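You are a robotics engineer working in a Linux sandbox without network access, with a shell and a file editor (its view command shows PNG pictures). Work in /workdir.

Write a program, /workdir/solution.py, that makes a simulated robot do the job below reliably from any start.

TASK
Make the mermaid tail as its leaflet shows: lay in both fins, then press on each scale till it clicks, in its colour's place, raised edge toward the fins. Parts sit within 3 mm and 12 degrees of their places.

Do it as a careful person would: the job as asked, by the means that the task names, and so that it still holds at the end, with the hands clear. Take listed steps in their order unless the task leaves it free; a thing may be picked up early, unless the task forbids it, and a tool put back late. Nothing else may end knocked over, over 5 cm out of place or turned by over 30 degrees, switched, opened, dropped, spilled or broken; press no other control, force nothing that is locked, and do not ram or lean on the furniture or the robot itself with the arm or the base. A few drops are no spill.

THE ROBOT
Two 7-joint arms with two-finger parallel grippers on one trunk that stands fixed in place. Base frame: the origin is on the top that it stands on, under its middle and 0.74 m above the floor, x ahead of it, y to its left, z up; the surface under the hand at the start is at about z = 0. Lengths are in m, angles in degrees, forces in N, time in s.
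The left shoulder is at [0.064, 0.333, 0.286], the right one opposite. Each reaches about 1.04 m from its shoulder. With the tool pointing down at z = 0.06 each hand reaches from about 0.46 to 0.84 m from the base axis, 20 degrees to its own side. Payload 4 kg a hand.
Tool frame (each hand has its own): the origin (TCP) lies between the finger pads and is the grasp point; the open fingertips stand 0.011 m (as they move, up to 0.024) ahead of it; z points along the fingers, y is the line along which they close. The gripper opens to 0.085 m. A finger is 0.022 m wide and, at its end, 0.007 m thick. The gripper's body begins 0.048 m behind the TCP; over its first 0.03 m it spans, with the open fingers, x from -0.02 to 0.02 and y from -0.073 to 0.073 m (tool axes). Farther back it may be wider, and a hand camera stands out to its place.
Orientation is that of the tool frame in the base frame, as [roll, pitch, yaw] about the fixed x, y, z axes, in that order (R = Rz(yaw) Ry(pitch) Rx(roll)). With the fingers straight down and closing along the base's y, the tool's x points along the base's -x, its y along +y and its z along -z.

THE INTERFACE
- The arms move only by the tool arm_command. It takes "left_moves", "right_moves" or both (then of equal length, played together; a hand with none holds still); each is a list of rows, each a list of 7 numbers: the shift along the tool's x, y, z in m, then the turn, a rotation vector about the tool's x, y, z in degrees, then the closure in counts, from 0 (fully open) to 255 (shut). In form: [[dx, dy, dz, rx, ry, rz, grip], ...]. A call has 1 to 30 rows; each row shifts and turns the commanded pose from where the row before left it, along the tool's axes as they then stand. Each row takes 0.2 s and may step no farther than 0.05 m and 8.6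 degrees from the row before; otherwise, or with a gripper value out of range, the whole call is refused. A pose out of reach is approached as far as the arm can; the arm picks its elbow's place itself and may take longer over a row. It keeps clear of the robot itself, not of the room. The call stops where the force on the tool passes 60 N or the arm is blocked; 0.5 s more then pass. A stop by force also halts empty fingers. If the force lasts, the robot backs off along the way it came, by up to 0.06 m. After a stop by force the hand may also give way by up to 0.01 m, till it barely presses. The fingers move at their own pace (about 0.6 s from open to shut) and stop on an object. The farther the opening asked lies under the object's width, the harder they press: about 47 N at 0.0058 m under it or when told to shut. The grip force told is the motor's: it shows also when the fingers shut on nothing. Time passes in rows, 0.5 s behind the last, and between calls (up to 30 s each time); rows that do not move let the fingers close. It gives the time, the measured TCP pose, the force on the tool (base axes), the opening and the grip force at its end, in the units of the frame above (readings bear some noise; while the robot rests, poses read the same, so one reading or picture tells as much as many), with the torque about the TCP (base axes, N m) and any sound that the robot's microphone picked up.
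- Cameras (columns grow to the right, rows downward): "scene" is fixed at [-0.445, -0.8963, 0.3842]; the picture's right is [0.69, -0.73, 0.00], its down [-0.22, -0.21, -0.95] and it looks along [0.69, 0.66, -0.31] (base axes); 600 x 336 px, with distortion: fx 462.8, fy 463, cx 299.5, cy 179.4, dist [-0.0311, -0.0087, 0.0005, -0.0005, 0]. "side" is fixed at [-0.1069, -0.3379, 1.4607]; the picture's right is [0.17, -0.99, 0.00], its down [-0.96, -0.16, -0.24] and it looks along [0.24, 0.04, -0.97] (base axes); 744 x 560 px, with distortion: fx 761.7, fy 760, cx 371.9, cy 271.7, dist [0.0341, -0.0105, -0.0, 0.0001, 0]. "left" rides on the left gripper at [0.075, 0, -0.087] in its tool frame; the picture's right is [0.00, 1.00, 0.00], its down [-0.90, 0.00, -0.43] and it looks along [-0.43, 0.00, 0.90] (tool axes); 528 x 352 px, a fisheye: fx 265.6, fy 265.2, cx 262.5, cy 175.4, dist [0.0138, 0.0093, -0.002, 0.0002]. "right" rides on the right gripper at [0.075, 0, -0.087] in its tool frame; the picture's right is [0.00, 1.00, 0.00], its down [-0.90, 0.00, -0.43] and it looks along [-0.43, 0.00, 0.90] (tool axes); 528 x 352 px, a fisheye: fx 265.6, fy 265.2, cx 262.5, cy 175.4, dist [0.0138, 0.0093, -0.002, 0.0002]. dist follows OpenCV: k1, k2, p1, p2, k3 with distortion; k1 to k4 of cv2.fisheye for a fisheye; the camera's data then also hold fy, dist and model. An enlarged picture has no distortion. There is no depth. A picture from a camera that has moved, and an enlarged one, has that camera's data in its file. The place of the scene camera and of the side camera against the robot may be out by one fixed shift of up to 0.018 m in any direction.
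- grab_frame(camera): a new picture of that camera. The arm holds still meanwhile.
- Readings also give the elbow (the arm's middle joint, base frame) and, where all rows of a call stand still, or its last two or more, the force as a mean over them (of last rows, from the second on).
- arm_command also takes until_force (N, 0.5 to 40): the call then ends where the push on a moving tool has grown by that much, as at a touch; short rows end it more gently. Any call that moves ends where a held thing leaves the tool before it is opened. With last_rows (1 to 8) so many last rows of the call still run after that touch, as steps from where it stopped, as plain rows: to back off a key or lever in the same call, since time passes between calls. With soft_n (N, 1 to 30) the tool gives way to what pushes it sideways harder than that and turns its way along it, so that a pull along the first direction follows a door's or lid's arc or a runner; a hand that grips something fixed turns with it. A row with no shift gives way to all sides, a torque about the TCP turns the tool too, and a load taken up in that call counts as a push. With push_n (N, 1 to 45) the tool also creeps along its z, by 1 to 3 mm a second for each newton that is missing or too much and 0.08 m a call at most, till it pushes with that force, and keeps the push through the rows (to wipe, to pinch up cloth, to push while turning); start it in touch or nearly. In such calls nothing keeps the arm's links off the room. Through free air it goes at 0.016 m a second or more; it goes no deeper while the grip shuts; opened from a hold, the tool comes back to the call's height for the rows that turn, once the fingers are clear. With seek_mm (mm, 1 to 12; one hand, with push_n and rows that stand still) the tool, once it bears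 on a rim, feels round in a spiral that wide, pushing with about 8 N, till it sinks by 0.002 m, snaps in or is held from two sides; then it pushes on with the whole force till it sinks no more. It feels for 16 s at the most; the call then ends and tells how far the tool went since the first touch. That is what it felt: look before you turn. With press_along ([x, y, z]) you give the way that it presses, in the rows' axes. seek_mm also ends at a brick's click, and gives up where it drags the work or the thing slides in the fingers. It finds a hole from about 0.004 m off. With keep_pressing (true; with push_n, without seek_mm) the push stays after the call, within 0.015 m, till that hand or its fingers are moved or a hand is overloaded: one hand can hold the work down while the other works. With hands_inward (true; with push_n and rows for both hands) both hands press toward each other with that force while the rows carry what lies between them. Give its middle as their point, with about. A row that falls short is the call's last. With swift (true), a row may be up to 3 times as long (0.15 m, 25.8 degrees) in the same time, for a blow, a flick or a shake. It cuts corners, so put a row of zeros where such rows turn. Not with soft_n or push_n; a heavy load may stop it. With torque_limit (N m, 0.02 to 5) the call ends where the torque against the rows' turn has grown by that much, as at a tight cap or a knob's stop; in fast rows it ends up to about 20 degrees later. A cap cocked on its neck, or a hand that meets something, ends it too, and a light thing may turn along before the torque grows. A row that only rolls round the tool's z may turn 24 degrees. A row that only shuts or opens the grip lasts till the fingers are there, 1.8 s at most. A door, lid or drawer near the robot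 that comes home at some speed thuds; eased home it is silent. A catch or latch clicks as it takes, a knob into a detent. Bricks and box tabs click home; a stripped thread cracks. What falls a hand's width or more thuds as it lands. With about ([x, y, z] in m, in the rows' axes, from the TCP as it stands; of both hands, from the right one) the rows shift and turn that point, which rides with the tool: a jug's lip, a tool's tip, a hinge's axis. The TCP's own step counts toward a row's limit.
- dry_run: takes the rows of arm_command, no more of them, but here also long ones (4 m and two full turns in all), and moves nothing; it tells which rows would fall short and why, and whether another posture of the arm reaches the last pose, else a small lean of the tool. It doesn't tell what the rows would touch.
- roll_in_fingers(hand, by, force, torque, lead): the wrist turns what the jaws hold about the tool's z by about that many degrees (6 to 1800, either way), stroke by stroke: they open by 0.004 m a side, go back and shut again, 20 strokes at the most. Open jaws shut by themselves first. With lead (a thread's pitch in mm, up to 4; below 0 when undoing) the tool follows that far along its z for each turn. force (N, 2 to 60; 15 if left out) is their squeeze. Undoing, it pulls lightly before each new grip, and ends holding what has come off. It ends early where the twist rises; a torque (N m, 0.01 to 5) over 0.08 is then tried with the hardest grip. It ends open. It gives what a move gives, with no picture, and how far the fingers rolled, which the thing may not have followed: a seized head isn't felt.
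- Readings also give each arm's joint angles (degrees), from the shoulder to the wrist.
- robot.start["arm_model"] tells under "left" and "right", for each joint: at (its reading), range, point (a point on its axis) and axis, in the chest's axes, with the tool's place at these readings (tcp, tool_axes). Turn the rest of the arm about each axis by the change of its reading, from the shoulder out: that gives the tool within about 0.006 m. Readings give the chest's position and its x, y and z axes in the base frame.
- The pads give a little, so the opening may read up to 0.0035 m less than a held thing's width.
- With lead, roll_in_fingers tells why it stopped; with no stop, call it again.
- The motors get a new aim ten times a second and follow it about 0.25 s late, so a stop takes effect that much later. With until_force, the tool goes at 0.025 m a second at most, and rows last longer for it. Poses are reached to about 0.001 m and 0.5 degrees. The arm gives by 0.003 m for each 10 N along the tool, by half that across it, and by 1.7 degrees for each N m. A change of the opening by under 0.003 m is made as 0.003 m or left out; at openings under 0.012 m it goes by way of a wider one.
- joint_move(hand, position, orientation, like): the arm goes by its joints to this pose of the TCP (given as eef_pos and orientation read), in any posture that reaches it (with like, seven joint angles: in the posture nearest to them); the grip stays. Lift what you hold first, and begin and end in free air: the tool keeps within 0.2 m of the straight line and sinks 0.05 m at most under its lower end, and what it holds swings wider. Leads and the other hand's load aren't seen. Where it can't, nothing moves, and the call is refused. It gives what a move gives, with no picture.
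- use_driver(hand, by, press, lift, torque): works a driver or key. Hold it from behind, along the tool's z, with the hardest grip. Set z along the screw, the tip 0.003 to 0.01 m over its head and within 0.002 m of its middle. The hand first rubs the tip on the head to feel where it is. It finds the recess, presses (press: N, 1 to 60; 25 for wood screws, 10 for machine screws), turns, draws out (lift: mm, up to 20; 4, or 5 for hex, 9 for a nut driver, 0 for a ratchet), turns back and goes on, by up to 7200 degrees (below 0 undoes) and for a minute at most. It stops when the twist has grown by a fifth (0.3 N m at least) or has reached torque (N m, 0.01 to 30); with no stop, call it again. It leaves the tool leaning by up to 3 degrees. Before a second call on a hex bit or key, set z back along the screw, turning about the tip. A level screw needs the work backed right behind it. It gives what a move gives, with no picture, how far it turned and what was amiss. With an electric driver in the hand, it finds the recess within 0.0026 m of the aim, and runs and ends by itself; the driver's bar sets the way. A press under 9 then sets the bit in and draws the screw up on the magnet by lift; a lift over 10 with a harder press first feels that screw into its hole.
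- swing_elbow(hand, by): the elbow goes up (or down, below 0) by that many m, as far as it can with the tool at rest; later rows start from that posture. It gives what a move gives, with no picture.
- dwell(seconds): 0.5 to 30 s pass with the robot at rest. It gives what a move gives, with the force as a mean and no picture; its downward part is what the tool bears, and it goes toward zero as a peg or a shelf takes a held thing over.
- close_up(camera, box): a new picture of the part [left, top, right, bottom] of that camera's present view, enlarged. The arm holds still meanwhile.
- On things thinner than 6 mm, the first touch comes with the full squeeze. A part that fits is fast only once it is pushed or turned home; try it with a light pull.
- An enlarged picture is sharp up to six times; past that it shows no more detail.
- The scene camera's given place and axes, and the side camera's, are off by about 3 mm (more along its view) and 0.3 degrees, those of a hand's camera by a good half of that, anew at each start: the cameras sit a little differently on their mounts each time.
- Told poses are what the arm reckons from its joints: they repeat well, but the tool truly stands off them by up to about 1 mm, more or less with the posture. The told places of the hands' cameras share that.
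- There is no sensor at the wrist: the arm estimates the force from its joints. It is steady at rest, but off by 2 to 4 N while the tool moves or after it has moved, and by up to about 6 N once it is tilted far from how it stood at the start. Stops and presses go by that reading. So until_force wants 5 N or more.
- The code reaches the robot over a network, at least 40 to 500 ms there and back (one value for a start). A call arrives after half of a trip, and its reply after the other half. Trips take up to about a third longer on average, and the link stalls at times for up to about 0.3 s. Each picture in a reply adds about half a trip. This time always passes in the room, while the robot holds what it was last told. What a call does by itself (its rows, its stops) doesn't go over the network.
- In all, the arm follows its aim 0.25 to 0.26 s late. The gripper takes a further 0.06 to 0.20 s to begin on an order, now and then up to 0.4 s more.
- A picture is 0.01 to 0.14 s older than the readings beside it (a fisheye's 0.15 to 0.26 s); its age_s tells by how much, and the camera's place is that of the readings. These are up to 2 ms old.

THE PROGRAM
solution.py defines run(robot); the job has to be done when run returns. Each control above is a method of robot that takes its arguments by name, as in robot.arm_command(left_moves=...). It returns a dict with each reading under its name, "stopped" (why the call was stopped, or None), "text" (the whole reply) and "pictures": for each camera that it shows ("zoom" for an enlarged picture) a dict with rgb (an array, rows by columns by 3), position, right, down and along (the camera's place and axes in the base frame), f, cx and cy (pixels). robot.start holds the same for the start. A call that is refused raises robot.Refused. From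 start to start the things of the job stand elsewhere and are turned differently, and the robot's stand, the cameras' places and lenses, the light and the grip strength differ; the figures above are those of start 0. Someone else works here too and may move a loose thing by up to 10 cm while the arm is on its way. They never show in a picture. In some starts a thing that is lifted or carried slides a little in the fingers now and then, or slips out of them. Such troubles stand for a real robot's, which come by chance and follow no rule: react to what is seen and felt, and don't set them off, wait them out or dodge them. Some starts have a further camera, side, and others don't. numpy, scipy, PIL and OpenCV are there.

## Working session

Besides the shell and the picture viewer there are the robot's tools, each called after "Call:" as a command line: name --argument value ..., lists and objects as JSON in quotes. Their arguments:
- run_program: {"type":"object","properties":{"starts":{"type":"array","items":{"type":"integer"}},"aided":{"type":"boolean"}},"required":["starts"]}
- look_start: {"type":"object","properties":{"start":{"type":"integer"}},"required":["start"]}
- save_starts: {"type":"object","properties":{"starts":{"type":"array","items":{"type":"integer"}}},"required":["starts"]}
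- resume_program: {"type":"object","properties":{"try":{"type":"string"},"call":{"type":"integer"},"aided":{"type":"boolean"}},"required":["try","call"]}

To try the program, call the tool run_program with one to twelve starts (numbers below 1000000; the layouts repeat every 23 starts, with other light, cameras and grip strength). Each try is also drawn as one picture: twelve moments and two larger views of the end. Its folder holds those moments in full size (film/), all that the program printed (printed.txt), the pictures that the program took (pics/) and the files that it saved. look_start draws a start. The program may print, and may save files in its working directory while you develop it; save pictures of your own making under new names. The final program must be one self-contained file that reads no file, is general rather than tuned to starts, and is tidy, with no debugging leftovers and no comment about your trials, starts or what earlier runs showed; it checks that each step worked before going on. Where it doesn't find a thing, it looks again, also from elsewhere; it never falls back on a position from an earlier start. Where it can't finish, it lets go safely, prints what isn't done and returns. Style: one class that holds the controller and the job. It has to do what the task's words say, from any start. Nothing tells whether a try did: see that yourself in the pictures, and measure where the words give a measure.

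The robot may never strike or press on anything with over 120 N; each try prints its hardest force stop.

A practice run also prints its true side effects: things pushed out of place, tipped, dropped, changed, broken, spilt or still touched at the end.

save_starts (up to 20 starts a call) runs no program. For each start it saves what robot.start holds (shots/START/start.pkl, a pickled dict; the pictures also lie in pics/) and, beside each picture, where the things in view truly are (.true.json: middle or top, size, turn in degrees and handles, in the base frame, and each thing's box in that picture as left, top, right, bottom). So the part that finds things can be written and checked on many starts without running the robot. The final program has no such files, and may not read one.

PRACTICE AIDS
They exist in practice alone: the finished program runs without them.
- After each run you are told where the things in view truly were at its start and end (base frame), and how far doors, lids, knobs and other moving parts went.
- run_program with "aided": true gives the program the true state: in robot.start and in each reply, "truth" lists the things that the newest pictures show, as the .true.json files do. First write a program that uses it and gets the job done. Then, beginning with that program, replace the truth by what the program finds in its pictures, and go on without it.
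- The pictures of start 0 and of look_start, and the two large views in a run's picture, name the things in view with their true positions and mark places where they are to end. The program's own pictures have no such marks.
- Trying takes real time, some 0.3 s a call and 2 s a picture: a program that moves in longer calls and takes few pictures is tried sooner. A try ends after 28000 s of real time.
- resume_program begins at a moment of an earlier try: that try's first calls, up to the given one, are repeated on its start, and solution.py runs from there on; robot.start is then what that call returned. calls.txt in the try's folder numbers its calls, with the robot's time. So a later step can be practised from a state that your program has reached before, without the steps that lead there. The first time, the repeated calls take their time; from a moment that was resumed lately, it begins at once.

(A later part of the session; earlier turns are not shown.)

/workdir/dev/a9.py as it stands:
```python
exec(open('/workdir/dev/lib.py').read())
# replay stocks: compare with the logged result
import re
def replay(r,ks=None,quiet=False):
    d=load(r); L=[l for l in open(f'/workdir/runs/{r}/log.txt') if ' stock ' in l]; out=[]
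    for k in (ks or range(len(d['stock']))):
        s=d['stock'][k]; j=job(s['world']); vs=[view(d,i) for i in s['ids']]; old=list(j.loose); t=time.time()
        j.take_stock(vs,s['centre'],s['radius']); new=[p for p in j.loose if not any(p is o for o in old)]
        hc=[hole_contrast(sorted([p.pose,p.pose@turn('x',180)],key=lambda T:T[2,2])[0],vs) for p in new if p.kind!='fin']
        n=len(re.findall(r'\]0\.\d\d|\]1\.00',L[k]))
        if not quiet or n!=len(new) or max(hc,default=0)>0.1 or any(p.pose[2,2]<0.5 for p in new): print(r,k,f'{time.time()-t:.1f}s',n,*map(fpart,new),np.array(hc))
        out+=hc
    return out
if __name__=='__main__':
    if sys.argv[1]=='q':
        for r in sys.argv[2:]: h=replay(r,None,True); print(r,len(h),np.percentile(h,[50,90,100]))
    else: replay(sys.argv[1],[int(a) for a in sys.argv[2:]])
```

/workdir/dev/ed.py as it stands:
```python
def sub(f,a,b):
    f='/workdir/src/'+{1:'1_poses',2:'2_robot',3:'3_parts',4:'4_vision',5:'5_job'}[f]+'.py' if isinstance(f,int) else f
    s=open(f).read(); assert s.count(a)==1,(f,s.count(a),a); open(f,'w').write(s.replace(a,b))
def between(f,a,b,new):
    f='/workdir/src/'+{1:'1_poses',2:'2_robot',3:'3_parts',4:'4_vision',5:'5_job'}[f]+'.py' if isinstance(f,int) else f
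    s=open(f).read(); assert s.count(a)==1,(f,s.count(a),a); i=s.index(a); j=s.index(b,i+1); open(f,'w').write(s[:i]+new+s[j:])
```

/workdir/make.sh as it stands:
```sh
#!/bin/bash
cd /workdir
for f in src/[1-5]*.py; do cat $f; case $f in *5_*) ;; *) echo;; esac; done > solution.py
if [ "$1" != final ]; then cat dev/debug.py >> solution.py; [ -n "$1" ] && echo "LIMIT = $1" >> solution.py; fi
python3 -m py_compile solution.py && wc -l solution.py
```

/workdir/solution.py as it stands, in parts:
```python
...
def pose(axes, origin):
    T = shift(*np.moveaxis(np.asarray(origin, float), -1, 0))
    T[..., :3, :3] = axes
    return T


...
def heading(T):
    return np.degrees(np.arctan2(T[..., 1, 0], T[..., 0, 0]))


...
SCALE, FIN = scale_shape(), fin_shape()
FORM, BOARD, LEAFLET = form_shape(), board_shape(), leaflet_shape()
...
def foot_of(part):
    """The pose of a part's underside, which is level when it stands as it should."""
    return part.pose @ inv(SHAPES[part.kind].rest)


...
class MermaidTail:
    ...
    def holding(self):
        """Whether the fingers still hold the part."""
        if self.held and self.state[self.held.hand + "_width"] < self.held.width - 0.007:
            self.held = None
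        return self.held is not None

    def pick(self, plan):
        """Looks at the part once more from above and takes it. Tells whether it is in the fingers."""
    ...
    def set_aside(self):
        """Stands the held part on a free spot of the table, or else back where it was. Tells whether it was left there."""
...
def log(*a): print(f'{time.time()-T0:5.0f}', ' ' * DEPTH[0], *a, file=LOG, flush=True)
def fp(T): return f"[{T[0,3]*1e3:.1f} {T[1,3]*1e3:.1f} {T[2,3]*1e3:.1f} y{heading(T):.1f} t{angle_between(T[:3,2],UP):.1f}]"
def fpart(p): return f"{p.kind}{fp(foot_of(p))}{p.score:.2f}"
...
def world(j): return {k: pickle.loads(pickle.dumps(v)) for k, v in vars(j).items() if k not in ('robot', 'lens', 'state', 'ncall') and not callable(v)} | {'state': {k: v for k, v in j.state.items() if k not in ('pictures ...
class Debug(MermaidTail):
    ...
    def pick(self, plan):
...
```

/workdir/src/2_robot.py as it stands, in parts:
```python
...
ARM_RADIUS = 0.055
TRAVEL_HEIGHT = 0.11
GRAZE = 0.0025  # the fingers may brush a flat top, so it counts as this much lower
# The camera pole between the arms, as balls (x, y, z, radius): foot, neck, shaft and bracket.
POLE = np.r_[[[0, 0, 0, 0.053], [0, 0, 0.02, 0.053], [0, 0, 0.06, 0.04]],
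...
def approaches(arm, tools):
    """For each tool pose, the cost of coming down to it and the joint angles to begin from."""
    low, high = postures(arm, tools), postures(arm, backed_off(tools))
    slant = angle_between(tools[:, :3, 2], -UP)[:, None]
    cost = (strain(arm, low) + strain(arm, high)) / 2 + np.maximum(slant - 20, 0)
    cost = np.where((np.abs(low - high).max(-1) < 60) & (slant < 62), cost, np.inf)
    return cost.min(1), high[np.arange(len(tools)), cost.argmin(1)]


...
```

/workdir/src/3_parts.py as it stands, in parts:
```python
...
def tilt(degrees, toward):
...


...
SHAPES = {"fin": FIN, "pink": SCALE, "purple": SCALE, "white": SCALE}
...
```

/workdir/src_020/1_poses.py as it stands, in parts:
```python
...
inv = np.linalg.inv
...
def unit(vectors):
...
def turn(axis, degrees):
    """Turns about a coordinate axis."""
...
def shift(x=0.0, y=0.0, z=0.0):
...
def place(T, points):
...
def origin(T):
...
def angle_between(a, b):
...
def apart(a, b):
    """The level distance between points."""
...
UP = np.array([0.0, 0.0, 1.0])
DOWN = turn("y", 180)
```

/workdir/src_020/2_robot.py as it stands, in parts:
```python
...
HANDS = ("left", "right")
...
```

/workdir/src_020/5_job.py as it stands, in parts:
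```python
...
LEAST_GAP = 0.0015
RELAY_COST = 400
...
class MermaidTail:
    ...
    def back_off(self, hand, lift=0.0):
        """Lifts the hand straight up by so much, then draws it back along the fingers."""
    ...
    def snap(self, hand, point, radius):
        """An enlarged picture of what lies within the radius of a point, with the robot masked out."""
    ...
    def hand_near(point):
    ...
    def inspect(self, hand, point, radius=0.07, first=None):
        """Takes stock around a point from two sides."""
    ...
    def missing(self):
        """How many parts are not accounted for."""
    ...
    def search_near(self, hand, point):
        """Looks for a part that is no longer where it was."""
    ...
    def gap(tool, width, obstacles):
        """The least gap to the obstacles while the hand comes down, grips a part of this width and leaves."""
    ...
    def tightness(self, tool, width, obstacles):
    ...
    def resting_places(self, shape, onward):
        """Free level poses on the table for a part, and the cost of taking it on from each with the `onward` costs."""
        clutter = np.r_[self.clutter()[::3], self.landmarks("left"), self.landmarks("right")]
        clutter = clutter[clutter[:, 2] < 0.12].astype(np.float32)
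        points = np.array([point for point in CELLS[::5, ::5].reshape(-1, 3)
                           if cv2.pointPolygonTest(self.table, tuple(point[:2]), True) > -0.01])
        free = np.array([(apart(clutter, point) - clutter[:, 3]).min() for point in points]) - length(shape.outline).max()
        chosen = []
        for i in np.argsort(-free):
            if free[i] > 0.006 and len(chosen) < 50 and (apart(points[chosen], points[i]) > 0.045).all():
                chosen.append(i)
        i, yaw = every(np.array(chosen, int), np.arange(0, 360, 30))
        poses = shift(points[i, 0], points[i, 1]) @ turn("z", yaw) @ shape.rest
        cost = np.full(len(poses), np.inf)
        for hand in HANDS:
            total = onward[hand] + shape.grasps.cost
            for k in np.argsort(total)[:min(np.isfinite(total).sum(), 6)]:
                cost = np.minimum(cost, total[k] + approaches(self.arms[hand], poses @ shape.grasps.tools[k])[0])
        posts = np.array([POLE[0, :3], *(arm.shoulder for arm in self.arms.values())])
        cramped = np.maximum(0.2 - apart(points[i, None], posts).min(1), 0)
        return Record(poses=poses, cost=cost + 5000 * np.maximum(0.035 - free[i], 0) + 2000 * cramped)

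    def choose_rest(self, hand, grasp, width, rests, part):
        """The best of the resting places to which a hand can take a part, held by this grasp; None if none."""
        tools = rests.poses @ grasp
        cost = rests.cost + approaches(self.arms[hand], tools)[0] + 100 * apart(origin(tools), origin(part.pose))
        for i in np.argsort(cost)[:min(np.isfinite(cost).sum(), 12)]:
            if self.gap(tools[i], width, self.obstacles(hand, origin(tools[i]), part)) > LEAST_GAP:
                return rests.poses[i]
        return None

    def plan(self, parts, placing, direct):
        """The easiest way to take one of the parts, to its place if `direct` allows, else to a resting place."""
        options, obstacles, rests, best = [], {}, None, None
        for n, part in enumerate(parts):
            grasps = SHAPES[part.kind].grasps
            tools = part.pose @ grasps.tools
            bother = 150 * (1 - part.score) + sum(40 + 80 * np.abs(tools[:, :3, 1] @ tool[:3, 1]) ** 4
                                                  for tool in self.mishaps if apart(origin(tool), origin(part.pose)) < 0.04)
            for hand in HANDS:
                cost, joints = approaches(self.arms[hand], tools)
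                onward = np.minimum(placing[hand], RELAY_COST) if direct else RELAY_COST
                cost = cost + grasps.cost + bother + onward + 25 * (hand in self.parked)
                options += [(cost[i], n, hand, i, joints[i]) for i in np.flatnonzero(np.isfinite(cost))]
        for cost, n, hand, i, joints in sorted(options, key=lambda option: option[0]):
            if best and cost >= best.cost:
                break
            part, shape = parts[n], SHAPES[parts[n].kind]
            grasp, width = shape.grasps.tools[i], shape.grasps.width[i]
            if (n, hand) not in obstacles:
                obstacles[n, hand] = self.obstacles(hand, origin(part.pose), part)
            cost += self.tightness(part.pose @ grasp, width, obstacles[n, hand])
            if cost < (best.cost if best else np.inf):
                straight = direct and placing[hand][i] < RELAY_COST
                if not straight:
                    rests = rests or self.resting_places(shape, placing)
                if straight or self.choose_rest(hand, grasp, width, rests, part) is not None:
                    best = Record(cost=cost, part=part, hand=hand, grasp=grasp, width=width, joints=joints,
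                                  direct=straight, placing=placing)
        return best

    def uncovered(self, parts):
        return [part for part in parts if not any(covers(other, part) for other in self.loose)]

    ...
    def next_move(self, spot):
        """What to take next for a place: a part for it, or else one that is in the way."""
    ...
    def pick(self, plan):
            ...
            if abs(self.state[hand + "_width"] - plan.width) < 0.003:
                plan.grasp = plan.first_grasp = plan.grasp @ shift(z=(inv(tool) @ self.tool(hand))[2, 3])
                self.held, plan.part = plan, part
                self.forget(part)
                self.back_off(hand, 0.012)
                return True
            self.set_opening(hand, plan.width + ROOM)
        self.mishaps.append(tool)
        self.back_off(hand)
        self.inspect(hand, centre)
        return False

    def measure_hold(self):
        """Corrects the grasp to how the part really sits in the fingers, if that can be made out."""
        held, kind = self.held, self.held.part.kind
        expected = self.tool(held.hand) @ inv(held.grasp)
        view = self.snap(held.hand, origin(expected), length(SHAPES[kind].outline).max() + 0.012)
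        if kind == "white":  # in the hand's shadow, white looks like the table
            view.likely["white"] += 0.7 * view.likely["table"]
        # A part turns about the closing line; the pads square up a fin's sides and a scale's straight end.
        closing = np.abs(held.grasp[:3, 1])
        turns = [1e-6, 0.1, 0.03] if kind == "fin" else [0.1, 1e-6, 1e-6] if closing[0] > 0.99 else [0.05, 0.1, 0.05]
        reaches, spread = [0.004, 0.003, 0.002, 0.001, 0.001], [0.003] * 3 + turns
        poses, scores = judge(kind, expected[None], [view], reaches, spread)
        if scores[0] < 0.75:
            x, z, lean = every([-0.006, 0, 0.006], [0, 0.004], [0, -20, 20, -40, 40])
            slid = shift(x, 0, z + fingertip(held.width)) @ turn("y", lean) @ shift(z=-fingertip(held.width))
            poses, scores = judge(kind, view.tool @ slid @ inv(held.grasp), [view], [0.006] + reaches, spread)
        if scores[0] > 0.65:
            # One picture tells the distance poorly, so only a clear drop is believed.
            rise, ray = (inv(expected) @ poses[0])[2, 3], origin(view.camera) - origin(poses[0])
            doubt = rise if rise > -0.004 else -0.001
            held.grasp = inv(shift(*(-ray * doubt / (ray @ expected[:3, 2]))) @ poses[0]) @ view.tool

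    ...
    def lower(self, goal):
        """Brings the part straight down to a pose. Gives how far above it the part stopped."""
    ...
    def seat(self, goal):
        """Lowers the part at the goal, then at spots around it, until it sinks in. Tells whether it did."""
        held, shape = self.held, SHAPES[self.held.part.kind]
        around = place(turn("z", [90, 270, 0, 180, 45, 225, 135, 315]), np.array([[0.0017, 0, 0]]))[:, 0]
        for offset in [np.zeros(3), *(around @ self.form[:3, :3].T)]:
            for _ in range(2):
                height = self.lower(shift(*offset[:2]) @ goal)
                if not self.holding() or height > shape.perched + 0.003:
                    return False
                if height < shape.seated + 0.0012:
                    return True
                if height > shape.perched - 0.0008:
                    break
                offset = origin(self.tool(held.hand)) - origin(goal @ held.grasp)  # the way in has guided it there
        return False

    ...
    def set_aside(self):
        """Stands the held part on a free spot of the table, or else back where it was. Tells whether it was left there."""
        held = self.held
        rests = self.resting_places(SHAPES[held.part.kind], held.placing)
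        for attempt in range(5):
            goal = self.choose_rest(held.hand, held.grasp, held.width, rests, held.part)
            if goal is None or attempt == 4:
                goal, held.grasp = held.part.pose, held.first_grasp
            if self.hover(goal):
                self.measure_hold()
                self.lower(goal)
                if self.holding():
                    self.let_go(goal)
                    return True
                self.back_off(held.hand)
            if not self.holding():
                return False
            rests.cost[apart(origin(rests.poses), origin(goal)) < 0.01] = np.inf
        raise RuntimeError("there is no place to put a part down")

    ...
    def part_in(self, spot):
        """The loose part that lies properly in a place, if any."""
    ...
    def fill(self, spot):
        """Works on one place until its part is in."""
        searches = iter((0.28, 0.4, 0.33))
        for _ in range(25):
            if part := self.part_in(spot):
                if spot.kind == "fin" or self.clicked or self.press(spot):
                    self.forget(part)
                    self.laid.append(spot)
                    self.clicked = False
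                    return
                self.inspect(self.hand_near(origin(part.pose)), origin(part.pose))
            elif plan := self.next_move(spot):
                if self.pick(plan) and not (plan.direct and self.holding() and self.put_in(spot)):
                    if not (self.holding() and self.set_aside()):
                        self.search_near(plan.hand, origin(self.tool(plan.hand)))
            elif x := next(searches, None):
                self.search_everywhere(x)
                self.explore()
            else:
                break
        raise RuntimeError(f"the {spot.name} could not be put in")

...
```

```bash
cd /workdir/dev && python3 - <<'EOF'
from ed import *
sub(5,'"""Free level poses on the table for a part, and the cost of taking it on from each with the `onward` costs."""',
 '"""Free spots on the table for a part, and the cost of taking it on from each with the `onward` costs."""')
sub(5,'''        poses = shift(points[i, 0], points[i, 1]) @ turn("z", yaw) @ shape.rest
        cost = np.full(len(poses), np.inf)
''','''        spots = shift(points[i, 0], points[i, 1]) @ turn("z", yaw)
        cost = np.full(len(spots), np.inf)
''')
sub(5,'''                cost = np.minimum(cost, total[k] + approaches(self.arms[hand], poses @ shape.grasps.tools[k])[0])''',
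'''                cost = np.minimum(cost, total[k] + approaches(self.arms[hand], spots @ shape.rest @ shape.grasps.tools[k])[0])''')
sub(5,'return Record(poses=poses, cost=cost + 5000','return Record(spots=spots, cost=cost + 5000')
between(5,'    def choose_rest(','    def plan(','''    def choose_rest(self, hand, grasp, width, rests, part, budget=np.inf):
        """The best pose in which a hand can put a part down, held by this grasp, and its stance's cost; or None."""
        for price, stance in SHAPES[part.kind].stances:
            tool = stance @ grasp
            if price >= budget or angle_between(tool[:3, 2], -UP) > MOST_SLANT or self.gap(tool, width, NOTHING) < LEAST_GAP:
                continue
            tools = rests.spots @ tool
            cost = rests.cost + approaches(self.arms[hand], tools)[0] + 100 * apart(origin(tools), origin(part.pose))
            for i in np.argsort(cost)[:min(np.isfinite(cost).sum(), 12)]:
                if self.gap(tools[i], width, self.obstacles(hand, origin(tools[i]), part)) > LEAST_GAP:
                    return Record(pose=rests.spots[i] @ stance, cost=price)
        return None

''')
between(5,'    def plan(','    def uncovered(','''    def plan(self, parts, placing, direct):
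        """The easiest way to take one of the parts, to its place if `direct` allows, else to a resting place."""
        options, obstacles, rests, best = [], {}, None, Record(cost=np.inf)
        for n, part in enumerate(parts):
            grasps = SHAPES[part.kind].grasps
            tools = part.pose @ grasps.tools
            bother = 150 * (1 - part.score) + sum(50 + 200 * np.abs(tools[:, :3, 1] @ tool[:3, 1]) ** 4
                                                  for tool in self.mishaps if apart(origin(tool), origin(part.pose)) < 0.04)
            for hand in HANDS:
                cost, joints = approaches(self.arms[hand], tools)
                onward = np.minimum(placing[hand], RELAY_COST) if direct else RELAY_COST
                cost = cost + grasps.cost + bother + onward + 25 * (hand in self.parked)
                options += [(cost[i], n, hand, i, joints[i]) for i in np.flatnonzero(np.isfinite(cost))]
        for cost, n, hand, i, joints in sorted(options, key=lambda option: option[0]):
            if cost >= best.cost:
                break
            part, shape = parts[n], SHAPES[parts[n].kind]
            grasp, width = shape.grasps.tools[i], shape.grasps.width[i]
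            if (n, hand) not in obstacles:
                obstacles[n, hand] = self.obstacles(hand, origin(part.pose), part)
            cost += self.tightness(part.pose @ grasp, width, obstacles[n, hand])
            straight = direct and placing[hand][i] < RELAY_COST
            if cost < best.cost and not straight:
                rests = rests or self.resting_places(shape, placing)
                rest = self.choose_rest(hand, grasp, width, rests, part, best.cost - cost)
                cost += rest.cost if rest else np.inf
            if cost < best.cost:
                best = Record(cost=cost, part=part, hand=hand, grasp=grasp, width=width, joints=joints,
                              direct=straight, placing=placing)
        return best if np.isfinite(best.cost) else None

''')
sub(5,'''            goal = self.choose_rest(held.hand, held.grasp, held.width, rests, held.part)
            if goal is None or attempt == 4:
                goal, held.grasp = held.part.pose, held.first_grasp
''','''            if attempt < 4 and (rest := self.choose_rest(held.hand, held.grasp, held.width, rests, held.part)):
                goal = rest.pose
            else:
                goal, held.grasp = held.part.pose, held.first_grasp
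''')
sub(5,'apart(origin(rests.poses), origin(goal))','apart(origin(rests.spots), origin(goal))')
sub(2,'(slant < 62)','(slant < MOST_SLANT)')
sub(2,'TRAVEL_HEIGHT = 0.11\n','TRAVEL_HEIGHT = 0.11\nMOST_SLANT = 62\n')
sub(1,'DOWN = turn("y", 180)\n','DOWN = turn("y", 180)\nNOTHING = np.zeros((0, 4))\n')
# measure_hold
sub(5,'''        expected = self.tool(held.hand) @ inv(held.grasp)
        view = self.snap(''','''        expected = self.tool(held.hand) @ inv(held.grasp)
        facing = unit(origin(held.grasp @ self.mount[held.hand]))[2]
        if abs(facing) < 0.35:  # the camera sees it edge on
            return
        view = self.snap(''')
sub(5,'''            rise, ray = (inv(expected) @ poses[0])[2, 3], origin(view.camera) - origin(poses[0])
            doubt = rise if rise > -0.004 else -0.001
            held.grasp = inv(shift(*(-ray * doubt / (ray @ expected[:3, 2]))) @ poses[0]) @ view.tool''',
'''            normal, ray = expected[:3, 2] * np.sign(facing), origin(view.camera) - origin(poses[0])
            rise = (origin(poses[0]) - origin(expected)) @ normal
            doubt = rise if rise > -0.004 else -0.001
            held.grasp = inv(shift(*(-ray * doubt / (ray @ normal))) @ poses[0]) @ view.tool''')
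# seat
sub(5,'''            for _ in range(2):
                height = self.lower(''','''            for tolerance in (0.0012, 0.002):
                height = self.lower(''')
sub(5,'if height < shape.seated + 0.0012:','if height < shape.seated + tolerance:')
# fill
sub(5,'''        searches = iter((0.28, 0.4, 0.33))
        for _ in range(25):
            if part := self.part_in(spot):
''','''        searches, presses = iter((0.28, 0.4, 0.33)), 0
        for _ in range(25):
            if presses < 2 and (part := self.part_in(spot)):
''')
sub(5,'''                    return
                self.inspect(self.hand_near(origin(part.pose)), origin(part.pose))
            elif plan := self.next_move(spot):
''','''                    return
                presses += 1
                self.inspect(self.hand_near(origin(part.pose)), origin(part.pose))
                continue
            presses = 0
            if plan := self.next_move(spot):
''')
sub(5,'''        self.back_off(hand)
        self.inspect(hand, centre)
        return False
''','''        self.back_off(hand)
        self.inspect(hand, centre)
        if self.missing():
            self.search_near(hand, centre)
        return False
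''')
EOF
cd /workdir && ./make.sh && (python3 dev/a9.py q 020_start0 020_start13 > /tmp/fp1.txt 2>&1 &) ; grep -h "press" runs/020_*/log.txt | grep -c FAILED; grep -c "press FAILED" runs/020_*/log.txt
```

```text
1518 solution.py
22
runs/020_start0/log.txt:0
runs/020_start10/log.txt:0
runs/020_start11/log.txt:0
runs/020_start12/log.txt:0
runs/020_start13/log.txt:0
runs/020_start14/log.txt:0
runs/020_start18/log.txt:0
runs/020_start20/log.txt:0
runs/020_start6/log.txt:0
runs/020_start7/log.txt:0
runs/020_start8/log.txt:22
runs/020_start9/log.txt:0
```

```bash
cd /workdir && cat > dev/probe3.py <<'EOF'

import random
class Probe(Debug):
    def check_fins(self): pass
    def fill(self, spot):
        if spot is not FORM.places[0]: return
        rnd = random.Random(os.urandom(8))
        normal = list(SCALE.stances)
        reverse = [(0, shift(z=-place(T, SCALE.solid[:, :3])[:, 2].min()) @ T) for d in (114, 108) for T in tilt(d, np.arange(0, 360, 90))]
        any_grasp = dict.fromkeys(HANDS, np.where(SCALE.grasps.direct, 0, np.inf))
        for trial, kind in enumerate(['white', 'purple', 'pink', 'white', 'purple', 'pink']):
            parts = [p for p in self.uncovered(self.loose) if p.kind == kind and foot_of(p)[2, 2] > 0.999]
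            SCALE.stances = reverse; t = time.time()
            plan = self.plan(parts, any_grasp, False)
            log('TRIAL invert', kind, plan and (fpart(plan.part), plan.cost), f'{time.time()-t:.1f}s')
            ok = plan and self.pick(plan) and self.holding() and self.set_aside()
            SCALE.stances = normal
            if not ok:
                if plan: self.search_near(plan.hand, origin(self.tool(plan.hand)))
                continue
            for n in range(4):
                parts = [p for p in self.loose if p.kind != 'fin' and p.pose[2, 2] < 0]
                log('TRIAL inverted parts', [fpart(p) for p in parts], 'missing', self.missing())
                if not parts: break
                t = time.time(); WORLDS.append((self.ncall, 'flip', world(self)))
                plan = self.plan(parts, any_grasp, False)
                log('TRIAL flip', plan and f"{plan.hand} cost {plan.cost:.0f} closing {heading(plan.grasp @ turn('z', 90)):.0f} lean {angle_between(plan.grasp[:3,2], UP):.0f}", f'{time.time()-t:.1f}s')
                if not plan: break
                if self.pick(plan) and not (self.holding() and self.set_aside()):
                    self.search_near(plan.hand, origin(self.tool(plan.hand)))
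    def let_go(self, goal):
        log('release at', fp(goal)); super().let_go(goal)
Debug = Probe
EOF
./make.sh && cat dev/probe3.py >> solution.py && python3 -m py_compile solution.py; cat /tmp/fp1.txt
```

```text
1518 solution.py
```

Call:
run_program --starts '[0,6,9,12]'

```text
start 0: the program ran to its end; ended at 1295 s after 574 calls; force stops 0; side effects: none; picture: runs/022_start0/film.png
truly, at the start (base frame, m): tail form middle [0.305, -0.205, 0.01], turned -90.0 degrees; tail fin middle [0.533, 0.116, 0.005], turned 21.0 degrees; tail fin middle [0.47, -0.252, 0.005], turned 57.0 degrees; purple tail scale middle [0.46, -0.207, 0.011], turned 140.0 degrees; pink tail scale middle [0.208, -0.693, 0.01], turned 170.0 degrees; pink tail scale middle [0.246, 0.167, 0.022], turned -89.0 degrees; purple tail scale middle [0.162, 0.144, 0.01], turned 172.0 degrees; pink tail scale middle [0.275, -0.567, 0.022], turned 159.0 degrees; white tail scale middle [0.141, -0.604, 0.01], turned 99.0 degrees; pink tail scale middle [0.353, -0.686, 0.01], turned 60.0 degrees; purple tail scale middle [0.132, -0.408, 0.01], turned -59.0 degrees; pink tail scale middle [0.403, -0.003, 0.01], turned 106.0 degrees; pink tail scale middle [0.133, 0.053, 0.01], turned -168.0 degrees; purple tail scale middle [0.439, -0.609, 0.01], turned 57.0 degrees; white tail scale middle [0.189, -0.535, 0.01], turned 5.0 degrees; pink tail scale middle [0.161, -0.112, 0.01], turned -73.0 degrees
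truly, at the end (base frame, m): tail form middle [0.305, -0.205, 0.01], turned -90.0 degrees; tail fin middle [0.533, 0.116, 0.005], turned 21.0 degrees; tail fin middle [0.47, -0.252, 0.005], turned 57.0 degrees; purple tail scale middle [0.46, -0.207, 0.011], turned 140.0 degrees; pink tail scale middle [0.208, -0.693, 0.01], turned 170.0 degrees; pink tail scale middle [0.498, -0.502, 0.006], turned 31.0 degrees; purple tail scale middle [0.162, 0.144, 0.01], turned 172.0 degrees; pink tail scale middle [0.275, -0.567, 0.022], turned 159.0 degrees; white tail scale middle [0.141, -0.604, 0.01], turned 99.0 degrees; pink tail scale middle [0.353, -0.686, 0.01], turned 60.0 degrees; purple tail scale middle [0.478, -0.083, 0.012], turned 16.0 degrees; pink tail scale middle [0.484, 0.231, 0.012], turned -10.0 degrees; pink tail scale middle [0.133, 0.053, 0.01], turned -168.0 degrees; purple tail scale middle [0.439, -0.609, 0.01], turned 57.0 degrees; white tail scale middle [0.189, -0.535, 0.01], turned 5.0 degrees; pink tail scale middle [0.161, -0.112, 0.01], turned -73.0 degrees
laid 0 1053s real

start 6: the program ran to its end; ended at 1142 s after 540 calls; force stops 0; side effects: none; picture: runs/022_start6/film.png
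truly, at the start (base frame, m): tail form middle [0.287, 0.167, 0.01], turned -88.0 degrees; tail fin middle [0.585, 0.396, 0.005], turned -19.0 degrees; tail fin middle [0.488, -0.01, 0.005], turned -105.0 degrees; purple tail scale middle [0.454, 0.181, 0.01], turned -66.0 degrees; pink tail scale middle [0.168, -0.096, 0.01], turned -80.0 degrees; pink tail scale middle [0.585, 0.444, 0.01], turned -136.0 degrees; purple tail scale middle [0.4, 0.582, 0.012], turned 158.0 degrees; pink tail scale middle [0.241, -0.06, 0.012], turned 147.0 degrees; white tail scale middle [0.152, -0.166, 0.01], turned 92.0 degrees; pink tail scale middle [0.446, -0.297, 0.01], turned 155.0 degrees; purple tail scale middle [0.503, -0.114, 0.01], turned -175.0 degrees; pink tail scale middle [0.264, 0.625, 0.01], turned 59.0 degrees; pink tail scale middle [0.454, 0.322, 0.01], turned -53.0 degrees; purple tail scale middle [0.436, -0.201, 0.01], turned -162.0 degrees; white tail scale middle [0.141, -0.261, 0.01], turned 114.0 degrees; pink tail scale middle [0.387, 0.498, 0.022], turned -54.0 degrees
truly, at the end (base frame, m): tail form middle [0.287, 0.167, 0.01], turned -88.0 degrees; tail fin middle [0.585, 0.396, 0.005], turned -19.0 degrees; tail fin middle [0.488, -0.01, 0.005], turned -105.0 degrees; purple tail scale middle [0.454, 0.181, 0.01], turned -66.0 degrees; pink tail scale middle [0.168, -0.096, 0.01], turned -80.0 degrees; pink tail scale middle [0.585, 0.444, 0.01], turned -136.0 degrees; purple tail scale middle [0.4, 0.582, 0.012], turned 158.0 degrees; pink tail scale middle [0.241, -0.06, 0.012], turned 147.0 degrees; white tail scale middle [0.152, -0.166, 0.01], turned 92.0 degrees; pink tail scale middle [0.451, -0.315, 0.006], turned 149.0 degrees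; purple tail scale middle [0.48, -0.121, 0.006], turned 120.0 degrees; pink tail scale middle [0.264, 0.625, 0.01], turned 59.0 degrees; pink tail scale middle [0.454, 0.322, 0.01], turned -53.0 degrees; purple tail scale middle [0.436, -0.201, 0.01], turned -162.0 degrees; white tail scale middle [0.141, -0.261, 0.01], turned 114.0 degrees; pink tail scale middle [0.48, 0.501, 0.01], turned 90.0 degrees
laid 0 961s real

start 9: the program ran to its end; ended at 1719 s after 763 calls; force stops 0; side effects: none; picture: runs/022_start9/film.png
truly, at the start (base frame, m): tail form middle [0.265, -0.026, 0.01], turned -93.0 degrees; tail fin middle [0.465, 0.13, 0.005], turned -90.0 degrees; tail fin middle [0.483, -0.443, 0.005], turned 71.0 degrees; purple tail scale middle [0.428, 0.137, 0.012], turned 164.0 degrees; pink tail scale middle [0.466, -0.402, 0.011], turned 140.0 degrees; pink tail scale middle [0.453, -0.036, 0.01], turned -106.0 degrees; purple tail scale middle [0.453, 0.216, 0.01], turned 152.0 degrees; pink tail scale middle [0.187, -0.411, 0.011], turned 79.0 degrees; white tail scale middle [0.419, -0.294, 0.01], turned -162.0 degrees; pink tail scale middle [0.391, -0.49, 0.01], turned -175.0 degrees; purple tail scale middle [0.28, -0.461, 0.01], turned -79.0 degrees; pink tail scale middle [0.157, 0.196, 0.01], turned 25.0 degrees; pink tail scale middle [0.381, 0.446, 0.01], turned 127.0 degrees; purple tail scale middle [0.471, -0.156, 0.01], turned -159.0 degrees; white tail scale middle [0.17, -0.313, 0.01], turned 137.0 degrees; pink tail scale middle [0.206, 0.389, 0.022], turned 133.0 degrees
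truly, at the end (base frame, m): tail form middle [0.265, -0.026, 0.01], turned -93.0 degrees; tail fin middle [0.465, 0.13, 0.005], turned -90.0 degrees; tail fin middle [0.483, -0.443, 0.005], turned 71.0 degrees; purple tail scale middle [0.428, 0.137, 0.012], turned 164.0 degrees; pink tail scale middle [0.466, -0.402, 0.011], turned 140.0 degrees; pink tail scale middle [0.459, -0.04, 0.006], turned 0.0 degrees; purple tail scale middle [0.472, 0.22, 0.006], turned 177.0 degrees; pink tail scale middle [0.187, -0.411, 0.011], turned 79.0 degrees; white tail scale middle [0.419, -0.294, 0.01], turned -162.0 degrees; pink tail scale middle [0.391, -0.49, 0.01], turned -175.0 degrees; purple tail scale middle [0.301, -0.499, 0.006], turned -149.0 degrees; pink tail scale middle [0.148, 0.186, 0.006], turned -58.0 degrees; pink tail scale middle [0.381, 0.446, 0.01], turned 127.0 degrees; purple tail scale middle [0.471, -0.156, 0.01], turned -159.0 degrees; white tail scale middle [0.17, -0.313, 0.01], turned 137.0 degrees; pink tail scale middle [0.206, 0.389, 0.022], turned 133.0 degrees
laid 0 1382s real

start 12: the program ran to its end; ended at 1248 s after 595 calls; force stops 0; side effects: none; picture: runs/022_start12/film.png
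truly, at the start (base frame, m): tail form middle [0.307, -0.177, 0.01], turned -91.0 degrees; tail fin middle [0.464, -0.153, 0.005], turned -95.0 degrees; tail fin middle [0.459, -0.3, 0.005], turned 99.0 degrees; purple tail scale middle [0.312, 0.259, 0.01], turned 58.0 degrees; pink tail scale middle [0.213, -0.485, 0.022], turned -106.0 degrees; pink tail scale middle [0.388, 0.214, 0.022], turned 35.0 degrees; purple tail scale middle [0.149, -0.02, 0.01], turned -51.0 degrees; pink tail scale middle [0.508, -0.486, 0.01], turned -98.0 degrees; white tail scale middle [0.154, -0.327, 0.01], turned -30.0 degrees; pink tail scale middle [0.393, -0.532, 0.01], turned 142.0 degrees; purple tail scale middle [0.484, -0.267, 0.011], turned 105.0 degrees; pink tail scale middle [0.215, 0.067, 0.022], turned -154.0 degrees; pink tail scale middle [0.139, 0.205, 0.01], turned 13.0 degrees; purple tail scale middle [0.208, -0.684, 0.01], turned 50.0 degrees; white tail scale middle [0.494, -0.411, 0.01], turned 79.0 degrees; pink tail scale middle [0.394, 0.072, 0.022], turned 58.0 degrees
truly, at the end (base frame, m): tail form middle [0.307, -0.177, 0.01], turned -91.0 degrees; tail fin middle [0.464, -0.153, 0.005], turned -95.0 degrees; tail fin middle [0.459, -0.3, 0.005], turned 99.0 degrees; purple tail scale middle [0.312, 0.259, 0.01], turned 58.0 degrees; pink tail scale middle [0.26, -0.69, 0.012], turned 161.0 degrees; pink tail scale middle [0.388, 0.214, 0.022], turned 35.0 degrees; purple tail scale middle [0.149, -0.02, 0.01], turned -51.0 degrees; pink tail scale middle [0.48, -0.536, 0.006], turned -89.0 degrees; white tail scale middle [0.154, -0.327, 0.01], turned -30.0 degrees; pink tail scale middle [0.393, -0.532, 0.01], turned 142.0 degrees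; purple tail scale middle [0.484, -0.267, 0.011], turned 105.0 degrees; pink tail scale middle [0.215, 0.067, 0.022], turned -154.0 degrees; pink tail scale middle [0.139, 0.205, 0.01], turned 13.0 degrees; purple tail scale middle [0.206, -0.721, 0.01], turned -149.0 degrees; white tail scale middle [0.494, -0.411, 0.01], turned 79.0 degrees; pink tail scale middle [0.394, 0.072, 0.022], turned 58.0 degrees
laid 0 1015s real
```

```bash
cd /workdir && cat /tmp/fp1.txt; for s in 0 6; do echo == $s; awk '/TRIAL/{f=1} f' runs/022_start$s/log.txt | grep -v "^ *[0-9]* *form" | cut -c1-190 | head -90; done
```

```text
020_start0 89 [0.   0.01 0.02]
020_start13 109 [0.   0.02 0.05]
== 0
  201  TRIAL invert white ('white[492.8 -56.9 0.0 y-100.4 t0.0]0.98', np.float64(538.961400155141)) 1.7s
  211  stock 15 [47, 46] [492.8 -56.9  11.1] 0.3s white[492.2 -57.3 0.0 y-100.7 t0.0]1.00 missing 0
  218  pick True 0.0436
  234  hold 48 True [-0.1  0.8 -0. ] [ 0.5  0.8 -0.6]
  242  lower 0.5 err [-0.  -0.2] F [0.6 0.4 2.1]
  242  release at [500.0 20.0 24.5 y-90.0 t108.0]
  251  stock 16 [49, 50] [500.   20.   24.5] 0.3s missing 1
  251  TRIAL inverted parts [] missing 1
  252  TRIAL invert purple ('purple[132.5 -408.7 0.0 y-59.4 t0.0]0.96', np.float64(541.9296630487679)) 1.6s
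  265  stock 17 [52, 51] [ 132.5 -408.7   11.1] 0.3s purple[132.8 -409.4 0.0 y-59.1 t0.0]1.00 missing 1
  272  pick True 0.0436
  273  REFUSED it found no way there; nothing moved {'hand': 'right', 'position': [0.4799999999999999, -0.5070334462395822, 0.10999999999999971], 'orientation': [179.99999999999997, -58.0000
  284  hold 52 FAILED [0. 0. 0.] [-0. -0.  0.]
  293  lower 0.5 err [ 0.3 -0.4] F [ 0.8 -0.6  2.3]
  293  release at [480.0 -360.0 23.8 y-90.0 t114.0]
  302  stock 18 [53, 54] [ 480.  -360.    23.8] 0.3s purple[480.7 -373.5 14.5 y-87.4 t164.9]1.00 missing 1
  302  lies [-6.8 -0.7 26. ] [ -1.8 -65.4  -4.4]
  302  TRIAL inverted parts ['purple[480.7 -373.5 14.5 y-87.4 t164.9]1.00'] missing 1
  303  TRIAL flip right cost 1414 closing -0 lean 8 1.0s
  314  stock 19 [56, 55] [ 480.  -376.3    3.8] 0.3s purple[480.3 -373.6 16.3 y-87.0 t166.7]0.99 missing 1
  320  pick True 0.0492
  332  hold 57 True [ 0.8 -0.8  0. ] [1.3 0.  0. ]
  339  lower -0.1 err [-0.2 -0.2] F [0.7 1.8 2.9]
  339  release at [480.0 -360.0 5.6 y120.0 t180.0]
  347  stock 20 [58, 59] [ 480.  -360.     5.6] 0.2s purple[482.5 -361.4 15.4 y120.2 t166.8]1.00 missing 1
  347  lies [-0.   1.5  1. ] [ 3.6 -1.2 -0.1]
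  347  TRIAL inverted parts ['purple[482.5 -361.4 15.4 y120.2 t166.8]1.00'] missing 1
  348  TRIAL flip right cost 1385 closing -0 lean 0 1.0s
  356  stock 21 [61, 60] [ 480.7 -359.6    4.6] 0.3s purple[482.5 -361.5 15.4 y120.3 t166.7]1.00 missing 1
  362  pick True 0.0496
  367  hold 62 True [1.  0.1 0.1] [0.3 0.  0. ]
  374  lower -1.0 err [-0.1  0.1] F [0.2 1.3 1. ]
  374  release at [480.0 -360.0 5.6 y120.0 t180.0]
  382  stock 22 [63, 64] [ 480.  -360.     5.6] 0.3s purple[480.4 -362.8 15.6 y121.4 t166.4]0.99 missing 1
  382  lies [-0.1 -1.   0.8] [-3.8 -0.9 -1.4]
  382  TRIAL inverted parts ['purple[480.4 -362.8 15.6 y121.4 t166.4]0.99'] missing 1
  383  TRIAL flip right cost 1383 closing -0 lean 0 1.1s
  391  stock 23 [66, 65] [ 479.8 -360.3    4.8] 0.3s purple[480.7 -362.9 15.5 y121.0 t166.5]0.99 missing 1
  398  pick True 0.0496
  402  hold 67 True [0.8 0.2 0. ] [0.6 0.  0. ]
  409  lower -0.6 err [ 0.6 -0.4] F [-0.2  0.5  1.2]
  409  release at [480.0 -360.0 5.6 y120.0 t180.0]
  417  stock 24 [68, 69] [ 480.  -360.     5.6] 0.3s purple[481.0 -362.8 15.5 y121.4 t166.4]0.99 missing 1
  417  lies [-0.4 -0.5  0.8] [-3.6 -1.  -1.4]
  417  TRIAL inverted parts ['purple[481.0 -362.8 15.5 y121.4 t166.4]0.99'] missing 1
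  419  TRIAL flip right cost 1383 closing 180 lean 0 1.2s
  431  stock 25 [71, 70] [ 480.4 -360.2    4.7] 0.3s purple[481.3 -363.7 16.0 y121.2 t167.0]1.00 missing 1
  437  pick True 0.0496
  442  hold 72 True [-0.4 -0.5  0. ] [ 0.4  0.  -0. ]
  449  lower -0.5 err [-0.1 -0.2] F [-0.1  1.8  2.7]
  449  release at [480.0 -360.0 5.6 y120.0 t180.0]
  457  stock 26 [73, 74] [ 480.  -360.     5.6] 0.4s purple[481.8 -361.9 15.2 y118.9 t166.3]1.00 missing 1
  457  lies [-0.1  0.6  1.2] [ 3.4 -0.8  1.1]
  461  TRIAL invert pink ('pink[403.5 -2.8 0.0 y105.7 t0.0]0.94', np.float64(544.8942917130043)) 4.0s
  477  stock 27 [76, 75] [403.5  -2.8  11.1] 0.4s pink[402.7 -2.2 0.0 y106.4 t0.0]0.92 missing 1
  484  pick True 0.0436
  500  hold 77 True [ 0.4  0.6 -0. ] [-1.1 -1.   0.4]
  509  lower 0.2 err [0.3 0.6] F [-0.2  0.1  1.1]
  509  release at [480.0 200.0 24.5 y-90.0 t108.0]
  517  stock 28 [78, 79] [480.  200.   24.5] 0.3s pink[479.4 188.2 16.1 y-91.5 t165.7]1.00 missing 1
  517  lies [-7.5  0.6 23.5] [  2.  -72.1   3.4]
  517  TRIAL inverted parts ['purple[481.8 -361.9 15.2 y118.9 t166.3]1.00', 'pink[479.4 188.2 16.1 y-91.5 t165.7]1.00'] missing 1
  520  TRIAL flip right cost 1114 closing -90 lean 56 2.4s
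  535  stock 29 [81, 80] [480.1 185.5   5.4] 0.6s pink[479.6 188.0 14.7 y-91.1 t165.5]0.91 missing 1
  535  pick FAILED 0.0536
  535  TRIAL inverted parts ['purple[481.8 -361.9 15.2 y118.9 t166.3]1.00', 'pink[479.6 188.0 14.7 y-91.1 t165.5]0.91'] missing 1
  538  TRIAL flip right cost 1387 closing -0 lean 0 2.1s
  556  stock 30 [83, 82] [ 480.  -360.     4.4] 0.3s purple[482.0 -360.9 16.0 y119.1 t166.3]0.99 missing 1
  563  pick True 0.0496
  573  hold 84 True [ 0.9 -0.1  0. ] [-0.3  0.   0. ]
  580  lower -0.0 err [0.3 0.3] F [-0.9  0.5  2.9]
  580  release at [480.0 -360.0 5.6 y-120.0 t180.0]
  590  stock 31 [85, 86] [ 480.  -360.     5.6] 0.3s purple[482.4 -357.6 15.8 y-119.3 t166.6]0.99 missing 1
  590  lies [-0.8 -0.9  0.4] [-3.5 -1.1 -0.7]
  590  TRIAL inverted parts ['pink[479.6 188.0 14.7 y-91.1 t165.5]0.91', 'purple[482.4 -357.6 15.8 y-119.3 t166.6]0.99'] missing 1
  592  TRIAL flip left cost 1102 closing -0 lean 56 2.1s
  614  stock 32 [88, 87] [ 480.6 -359.4    5. ] 0.3s purple[482.2 -358.4 15.7 y-119.6 t165.7]1.00 missing 1
  622  pick True 0.0496
  637  hold 89 True [ 0.7 -0.3 -0. ] [ 0.5 -0.   0. ]
  645  lower -1.0 err [-0.1 -0.4] F [ 1.9 -0.7  0.2]
  645  release at [480.0 -100.0 27.7 y-0.0 t72.0]
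  654  stock 33 [90, 91] [ 480.  -100.    27.7] 0.2s missing 2
  654  TRIAL inverted parts ['pink[479.6 188.0 14.7 y-91.1 t165.5]0.91'] missing 2
  655  TRIAL flip left cost 1410 closing -0 lean 8 1.0s
  667  stock 34 [93, 92] [480.4 185.3   3.9] 0.4s pink[480.1 187.5 16.1 y-91.9 t166.3]0.97 missing 2
  674  pick True 0.0496
  681  hold 94 True [ 0.7 -0.3 -0. ] [-0.9  0.   0. ]
  688  lower -0.1 err [0.3 0.3] F [-1.1 -0.3  5.1]
  688  release at [480.0 200.0 5.6 y180.0 t180.0]
  696  stock 35 [95, 96] [480.  200.    5.6] 0.4s pink[482.9 200.1 16.4 y-179.2 t166.8]1.00 missing 2
== 6
  215  TRIAL invert white ('white[359.9 -265.9 12.0 y-7.7 t0.0]1.00', np.float64(536.3530441164229)) 1.4s
  225  stock 18 [53, 52] [ 359.9 -265.9   23.1] 0.4s white[360.0 -265.6 12.0 y-8.1 t0.0]1.00 missing 0
  231  pick True 0.0437
  233  TRAVEL FAILED right [ 2.8 49.3  0.9 75.5 -7.5 96.8 -8.4] [  84.    65.8    0.    60.2   50.8   88.2 -132.3]
  244  hold 53 FAILED [0. 0. 0.] [-0. -0.  0.]
  252  lower -0.4 err [0.2 0.2] F [ 0.6 -0.6  1.6]
  252  release at [360.0 -340.0 23.8 y60.0 t114.0]
  260  stock 19 [54, 55] [ 360.  -340.    23.8] 0.3s white[361.8 -334.7 14.9 y58.6 t164.6]0.99 missing 0
  260  lies [-7.8 -1.1 18. ] [ -5.  -65.2  -1.5]
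  260  TRIAL inverted parts ['white[361.8 -334.7 14.9 y58.6 t164.6]0.99'] missing 0
  260  TRIAL flip right cost 1105 closing -0 lean 56 0.8s
  276  stock 20 [57, 56] [ 364.  -332.8    4.2] 0.4s white[361.5 -334.8 14.6 y59.3 t165.7]1.00 purple[287.4 -325.8 0.0 y55.4 t0.0]0.99 missing 0
  283  pick True 0.0496
  298  hold 58 FAILED [0. 0. 0.] [-0. -0. -0.]
  305  lower -0.7 err [0.3 0.4] F [ 0.8 -2.9  2.3]
  305  release at [360.0 -340.0 27.7 y-150.0 t72.0]
  313  stock 21 [59, 60] [ 360.  -340.    27.7] 0.3s white[377.5 -365.6 2.0 y-128.8 t6.4]0.79 missing 0
  313  TRIAL inverted parts [] missing 0
  315  TRIAL invert purple ('purple[287.4 -325.8 0.0 y55.4 t0.0]0.99', np.float64(537.6794755619032)) 2.3s
  323  stock 22 [62, 61] [ 287.4 -325.8   11.1] 0.3s purple[287.2 -325.3 0.0 y55.9 t0.0]1.00 missing 0
  330  pick True 0.0437
  330  REFUSED it found no way there; nothing moved {'hand': 'right', 'position': [0.35351672311979143, -0.21266530035054731, 0.11000000000000007], 'orientation': [-179.99999999999997, -58.0
  331  REFUSED it found no way there; nothing moved {'hand': 'right', 'position': [0.28205371310406224, -0.08588496872027976, 0.24], 'orientation': [-180.0, 0.0, -110.10803774453112], 'like'
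  331  REFUSED it found no way there; nothing moved {'hand': 'right', 'position': [0.375604278596666, -0.347704175334807, 0.11000000000000007], 'orientation': [-179.99999999999997, -57.99999
  331  REFUSED it found no way there; nothing moved {'hand': 'right', 'position': [0.3644164795108257, -0.20260060046360098, 0.24], 'orientation': [179.99999999999997, 0.0, -135.108037744531
  332  TRAVEL FAILED right [ 30.8  37.6  -1.5 102.   16.5  80.5  14.8] [  47.5   56.8   15.    85.3   10.4   92.4 -157.6]
  335  TRAVEL FAILED right [ 30.6  33.4  -1.8 100.   16.3  86.4  16.4] [  84.    65.8    0.    60.2   50.8   88.2 -132.3]
  337  REFUSED it found no way there; nothing moved {'hand': 'right', 'position': [0.2673346996494524, 0.0864832768802098, 0.11000000000000024], 'orientation': [179.99999999999994, -58.00000
  348  hold 62 FAILED [ 0. -0.  0.] [-0. -0.  0.]
  356  lower -1.2 err [-0.6 -0.2] F [ 1.5 -2.9  1.9]
  356  release at [140.0 160.0 23.8 y-30.0 t114.0]
  364  stock 23 [63, 64] [140.  160.   23.8] 0.3s purple[145.9 157.5 15.3 y-30.9 t164.9]0.99 missing 0
  364  lies [-7.3 -0.8 18.8] [ -4.8 -65.6  -2. ]
  364  TRIAL inverted parts ['purple[145.9 157.5 15.3 y-30.9 t164.9]0.99'] missing 0
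  364  TRIAL flip right cost 1383 closing -0 lean 0 0.6s
  375  stock 24 [66, 65] [147.8 155.3   4.5] 0.3s purple[145.9 157.3 15.7 y-30.6 t166.8]1.00 missing 0
  381  pick True 0.0496
  391  hold 67 True [ 0.5 -0.6  0. ] [-0.9  0.   0. ]
  398  lower -0.7 err [-0.3 -0.1] F [ 0.6 -0.4  2.1]
  398  release at [140.0 160.0 5.6 y-150.0 t180.0]
  407  stock 25 [68, 69] [140.  160.    5.6] 0.3s purple[141.4 162.3 15.0 y-150.8 t165.6]1.00 missing 0
  407  lies [-0.   1.3  1.4] [ 3.6 -0.1  0.8]
  407  TRIAL inverted parts ['purple[141.4 162.3 15.0 y-150.8 t165.6]1.00'] missing 0
  407  TRIAL flip left cost 1117 closing -180 lean 56 0.5s
  432  stock 26 [71, 70] [139.4 160.4   4.3] 0.3s purple[142.6 162.1 14.8 y-151.6 t165.5]0.99 missing 0
  440  pick True 0.0496
  453  hold 72 True [0.4 0.6 0. ] [ 1.6 -0.  -0. ]
  460  lower -0.6 err [ 0.4 -0.4] F [-2.2  1.3  0.2]
  460  release at [480.0 100.0 27.7 y-30.0 t72.0]
  467  stock 27 [73, 74] [480.  100.   27.7] 0.3s purple[463.5 73.0 4.6 y-48.6 t38.1]1.00 missing 0
  467  TRIAL inverted parts [] missing 0
  470  TRIAL invert pink ('pink[386.3 498.0 12.0 y-54.4 t0.0]0.99', np.float64(537.7097023483644)) 2.4s
  481  stock 28 [76, 75] [386.3 498.   23.1] 0.4s pink[387.3 496.9 12.0 y-54.5 t0.0]0.98 missing 0
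  488  pick True 0.0437
  501  hold 77 True [-0.1 -0.2 -0. ] [-0.2  1.5  0.4]
  509  lower 0.5 err [-0.2  0.3] F [-1.6 -3.   0.1]
  509  release at [480.0 460.0 24.5 y90.0 t108.0]
  516  stock 29 [78, 79] [480.  460.   24.5] 0.3s pink[478.8 472.3 15.7 y90.3 t166.0]0.99 missing 0
  516  lies [-7.9 -1.2 24. ] [ -3.1 -72.5  -2.7]
  516  TRIAL inverted parts ['pink[478.8 472.3 15.7 y90.3 t166.0]0.99'] missing 0
  517  TRIAL flip left cost 1137 closing -90 lean 56 0.8s
  528  stock 30 [81, 80] [479.6 474.9   5. ] 0.4s pink[479.5 472.8 14.9 y90.2 t166.6]0.95 missing 0
  536  pick True 0.0433
  550  hold 82 True [ 0.5  0.1 -0. ] [-0.9 -0.1  0.4]
  558  lower -0.1 err [-0.   0.3] F [-1.1 -3.8  0.8]
  558  release at [480.0 460.0 24.5 y90.0 t72.0]
  565  stock 31 [83, 84] [480.  460.   24.5] 0.2s missing 1
  565  TRIAL inverted parts [] missing 1
  566  TRIAL invert white ('white[205.6 490.9 12.0 y-59.6 t0.0]0.99', np.float64(556.1309914351882)) 1.0s
  574  stock 32 [86, 85] [205.6 490.9  23.1] 0.3s white[206.0 490.6 12.0 y-59.7 t0.0]1.00 missing 1
  581  pick True 0.0437
  591  hold 86 FAILED [0. 0. 0.] [ 0. -0.  0.]
  600  lower -0.3 err [0.6 0.1] F [-0.6 -0.2 -0.7]
  600  release at [140.0 160.0 23.8 y-0.0 t114.0]
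  608  stock 33 [87, 88] [140.  160.   23.8] 0.2s white[148.0 161.3 14.9 y-0.1 t164.8]0.99 missing 1
  608  lies [-7.4 -1.3 20.5] [ -4.4 -65.5  -2.7]
  608  TRIAL inverted parts ['white[148.0 161.3 14.9 y-0.1 t164.8]0.99'] missing 1
  608  TRIAL flip right cost 1421 closing -0 lean 8 0.6s
  626  stock 34 [90, 89] [150.8 160.3   4.1] 0.3s white[146.4 161.0 15.1 y0.3 t165.3]0.97 missing 1
  633  pick True 0.0496
  644  hold 91 True [ 0.3 -0.  -0. ] [ 1.8 -0.  -0. ]
  650  lower -1.3 err [ 0.2 -0.1] F [-0.3 -0.7  0.7]
  650  release at [140.0 160.0 5.6 y-150.0 t180.0]
  659  stock 35 [92, 93] [140.  160.    5.6] 0.3s white[143.1 160.5 14.2 y-148.7 t165.1]0.98 missing 1
  659  lies [-0.8 -1.1  2.1] [-3.9  0.3 -1.3]
  659  TRIAL inverted parts ['white[143.1 160.5 14.2 y-148.7 t165.1]0.98'] missing 1
  660  TRIAL flip right cost 1422 closing -0 lean 8 0.5s
  668  stock 36 [95, 94] [140.3 159.8   3.4] 0.3s white[142.7 160.8 14.4 y-148.9 t165.2]0.98 missing 1
  674  pick True 0.0496
  678  hold 96 True [ 0.3 -0.6 -0.1] [ 1.3  0.  -0. ]
```

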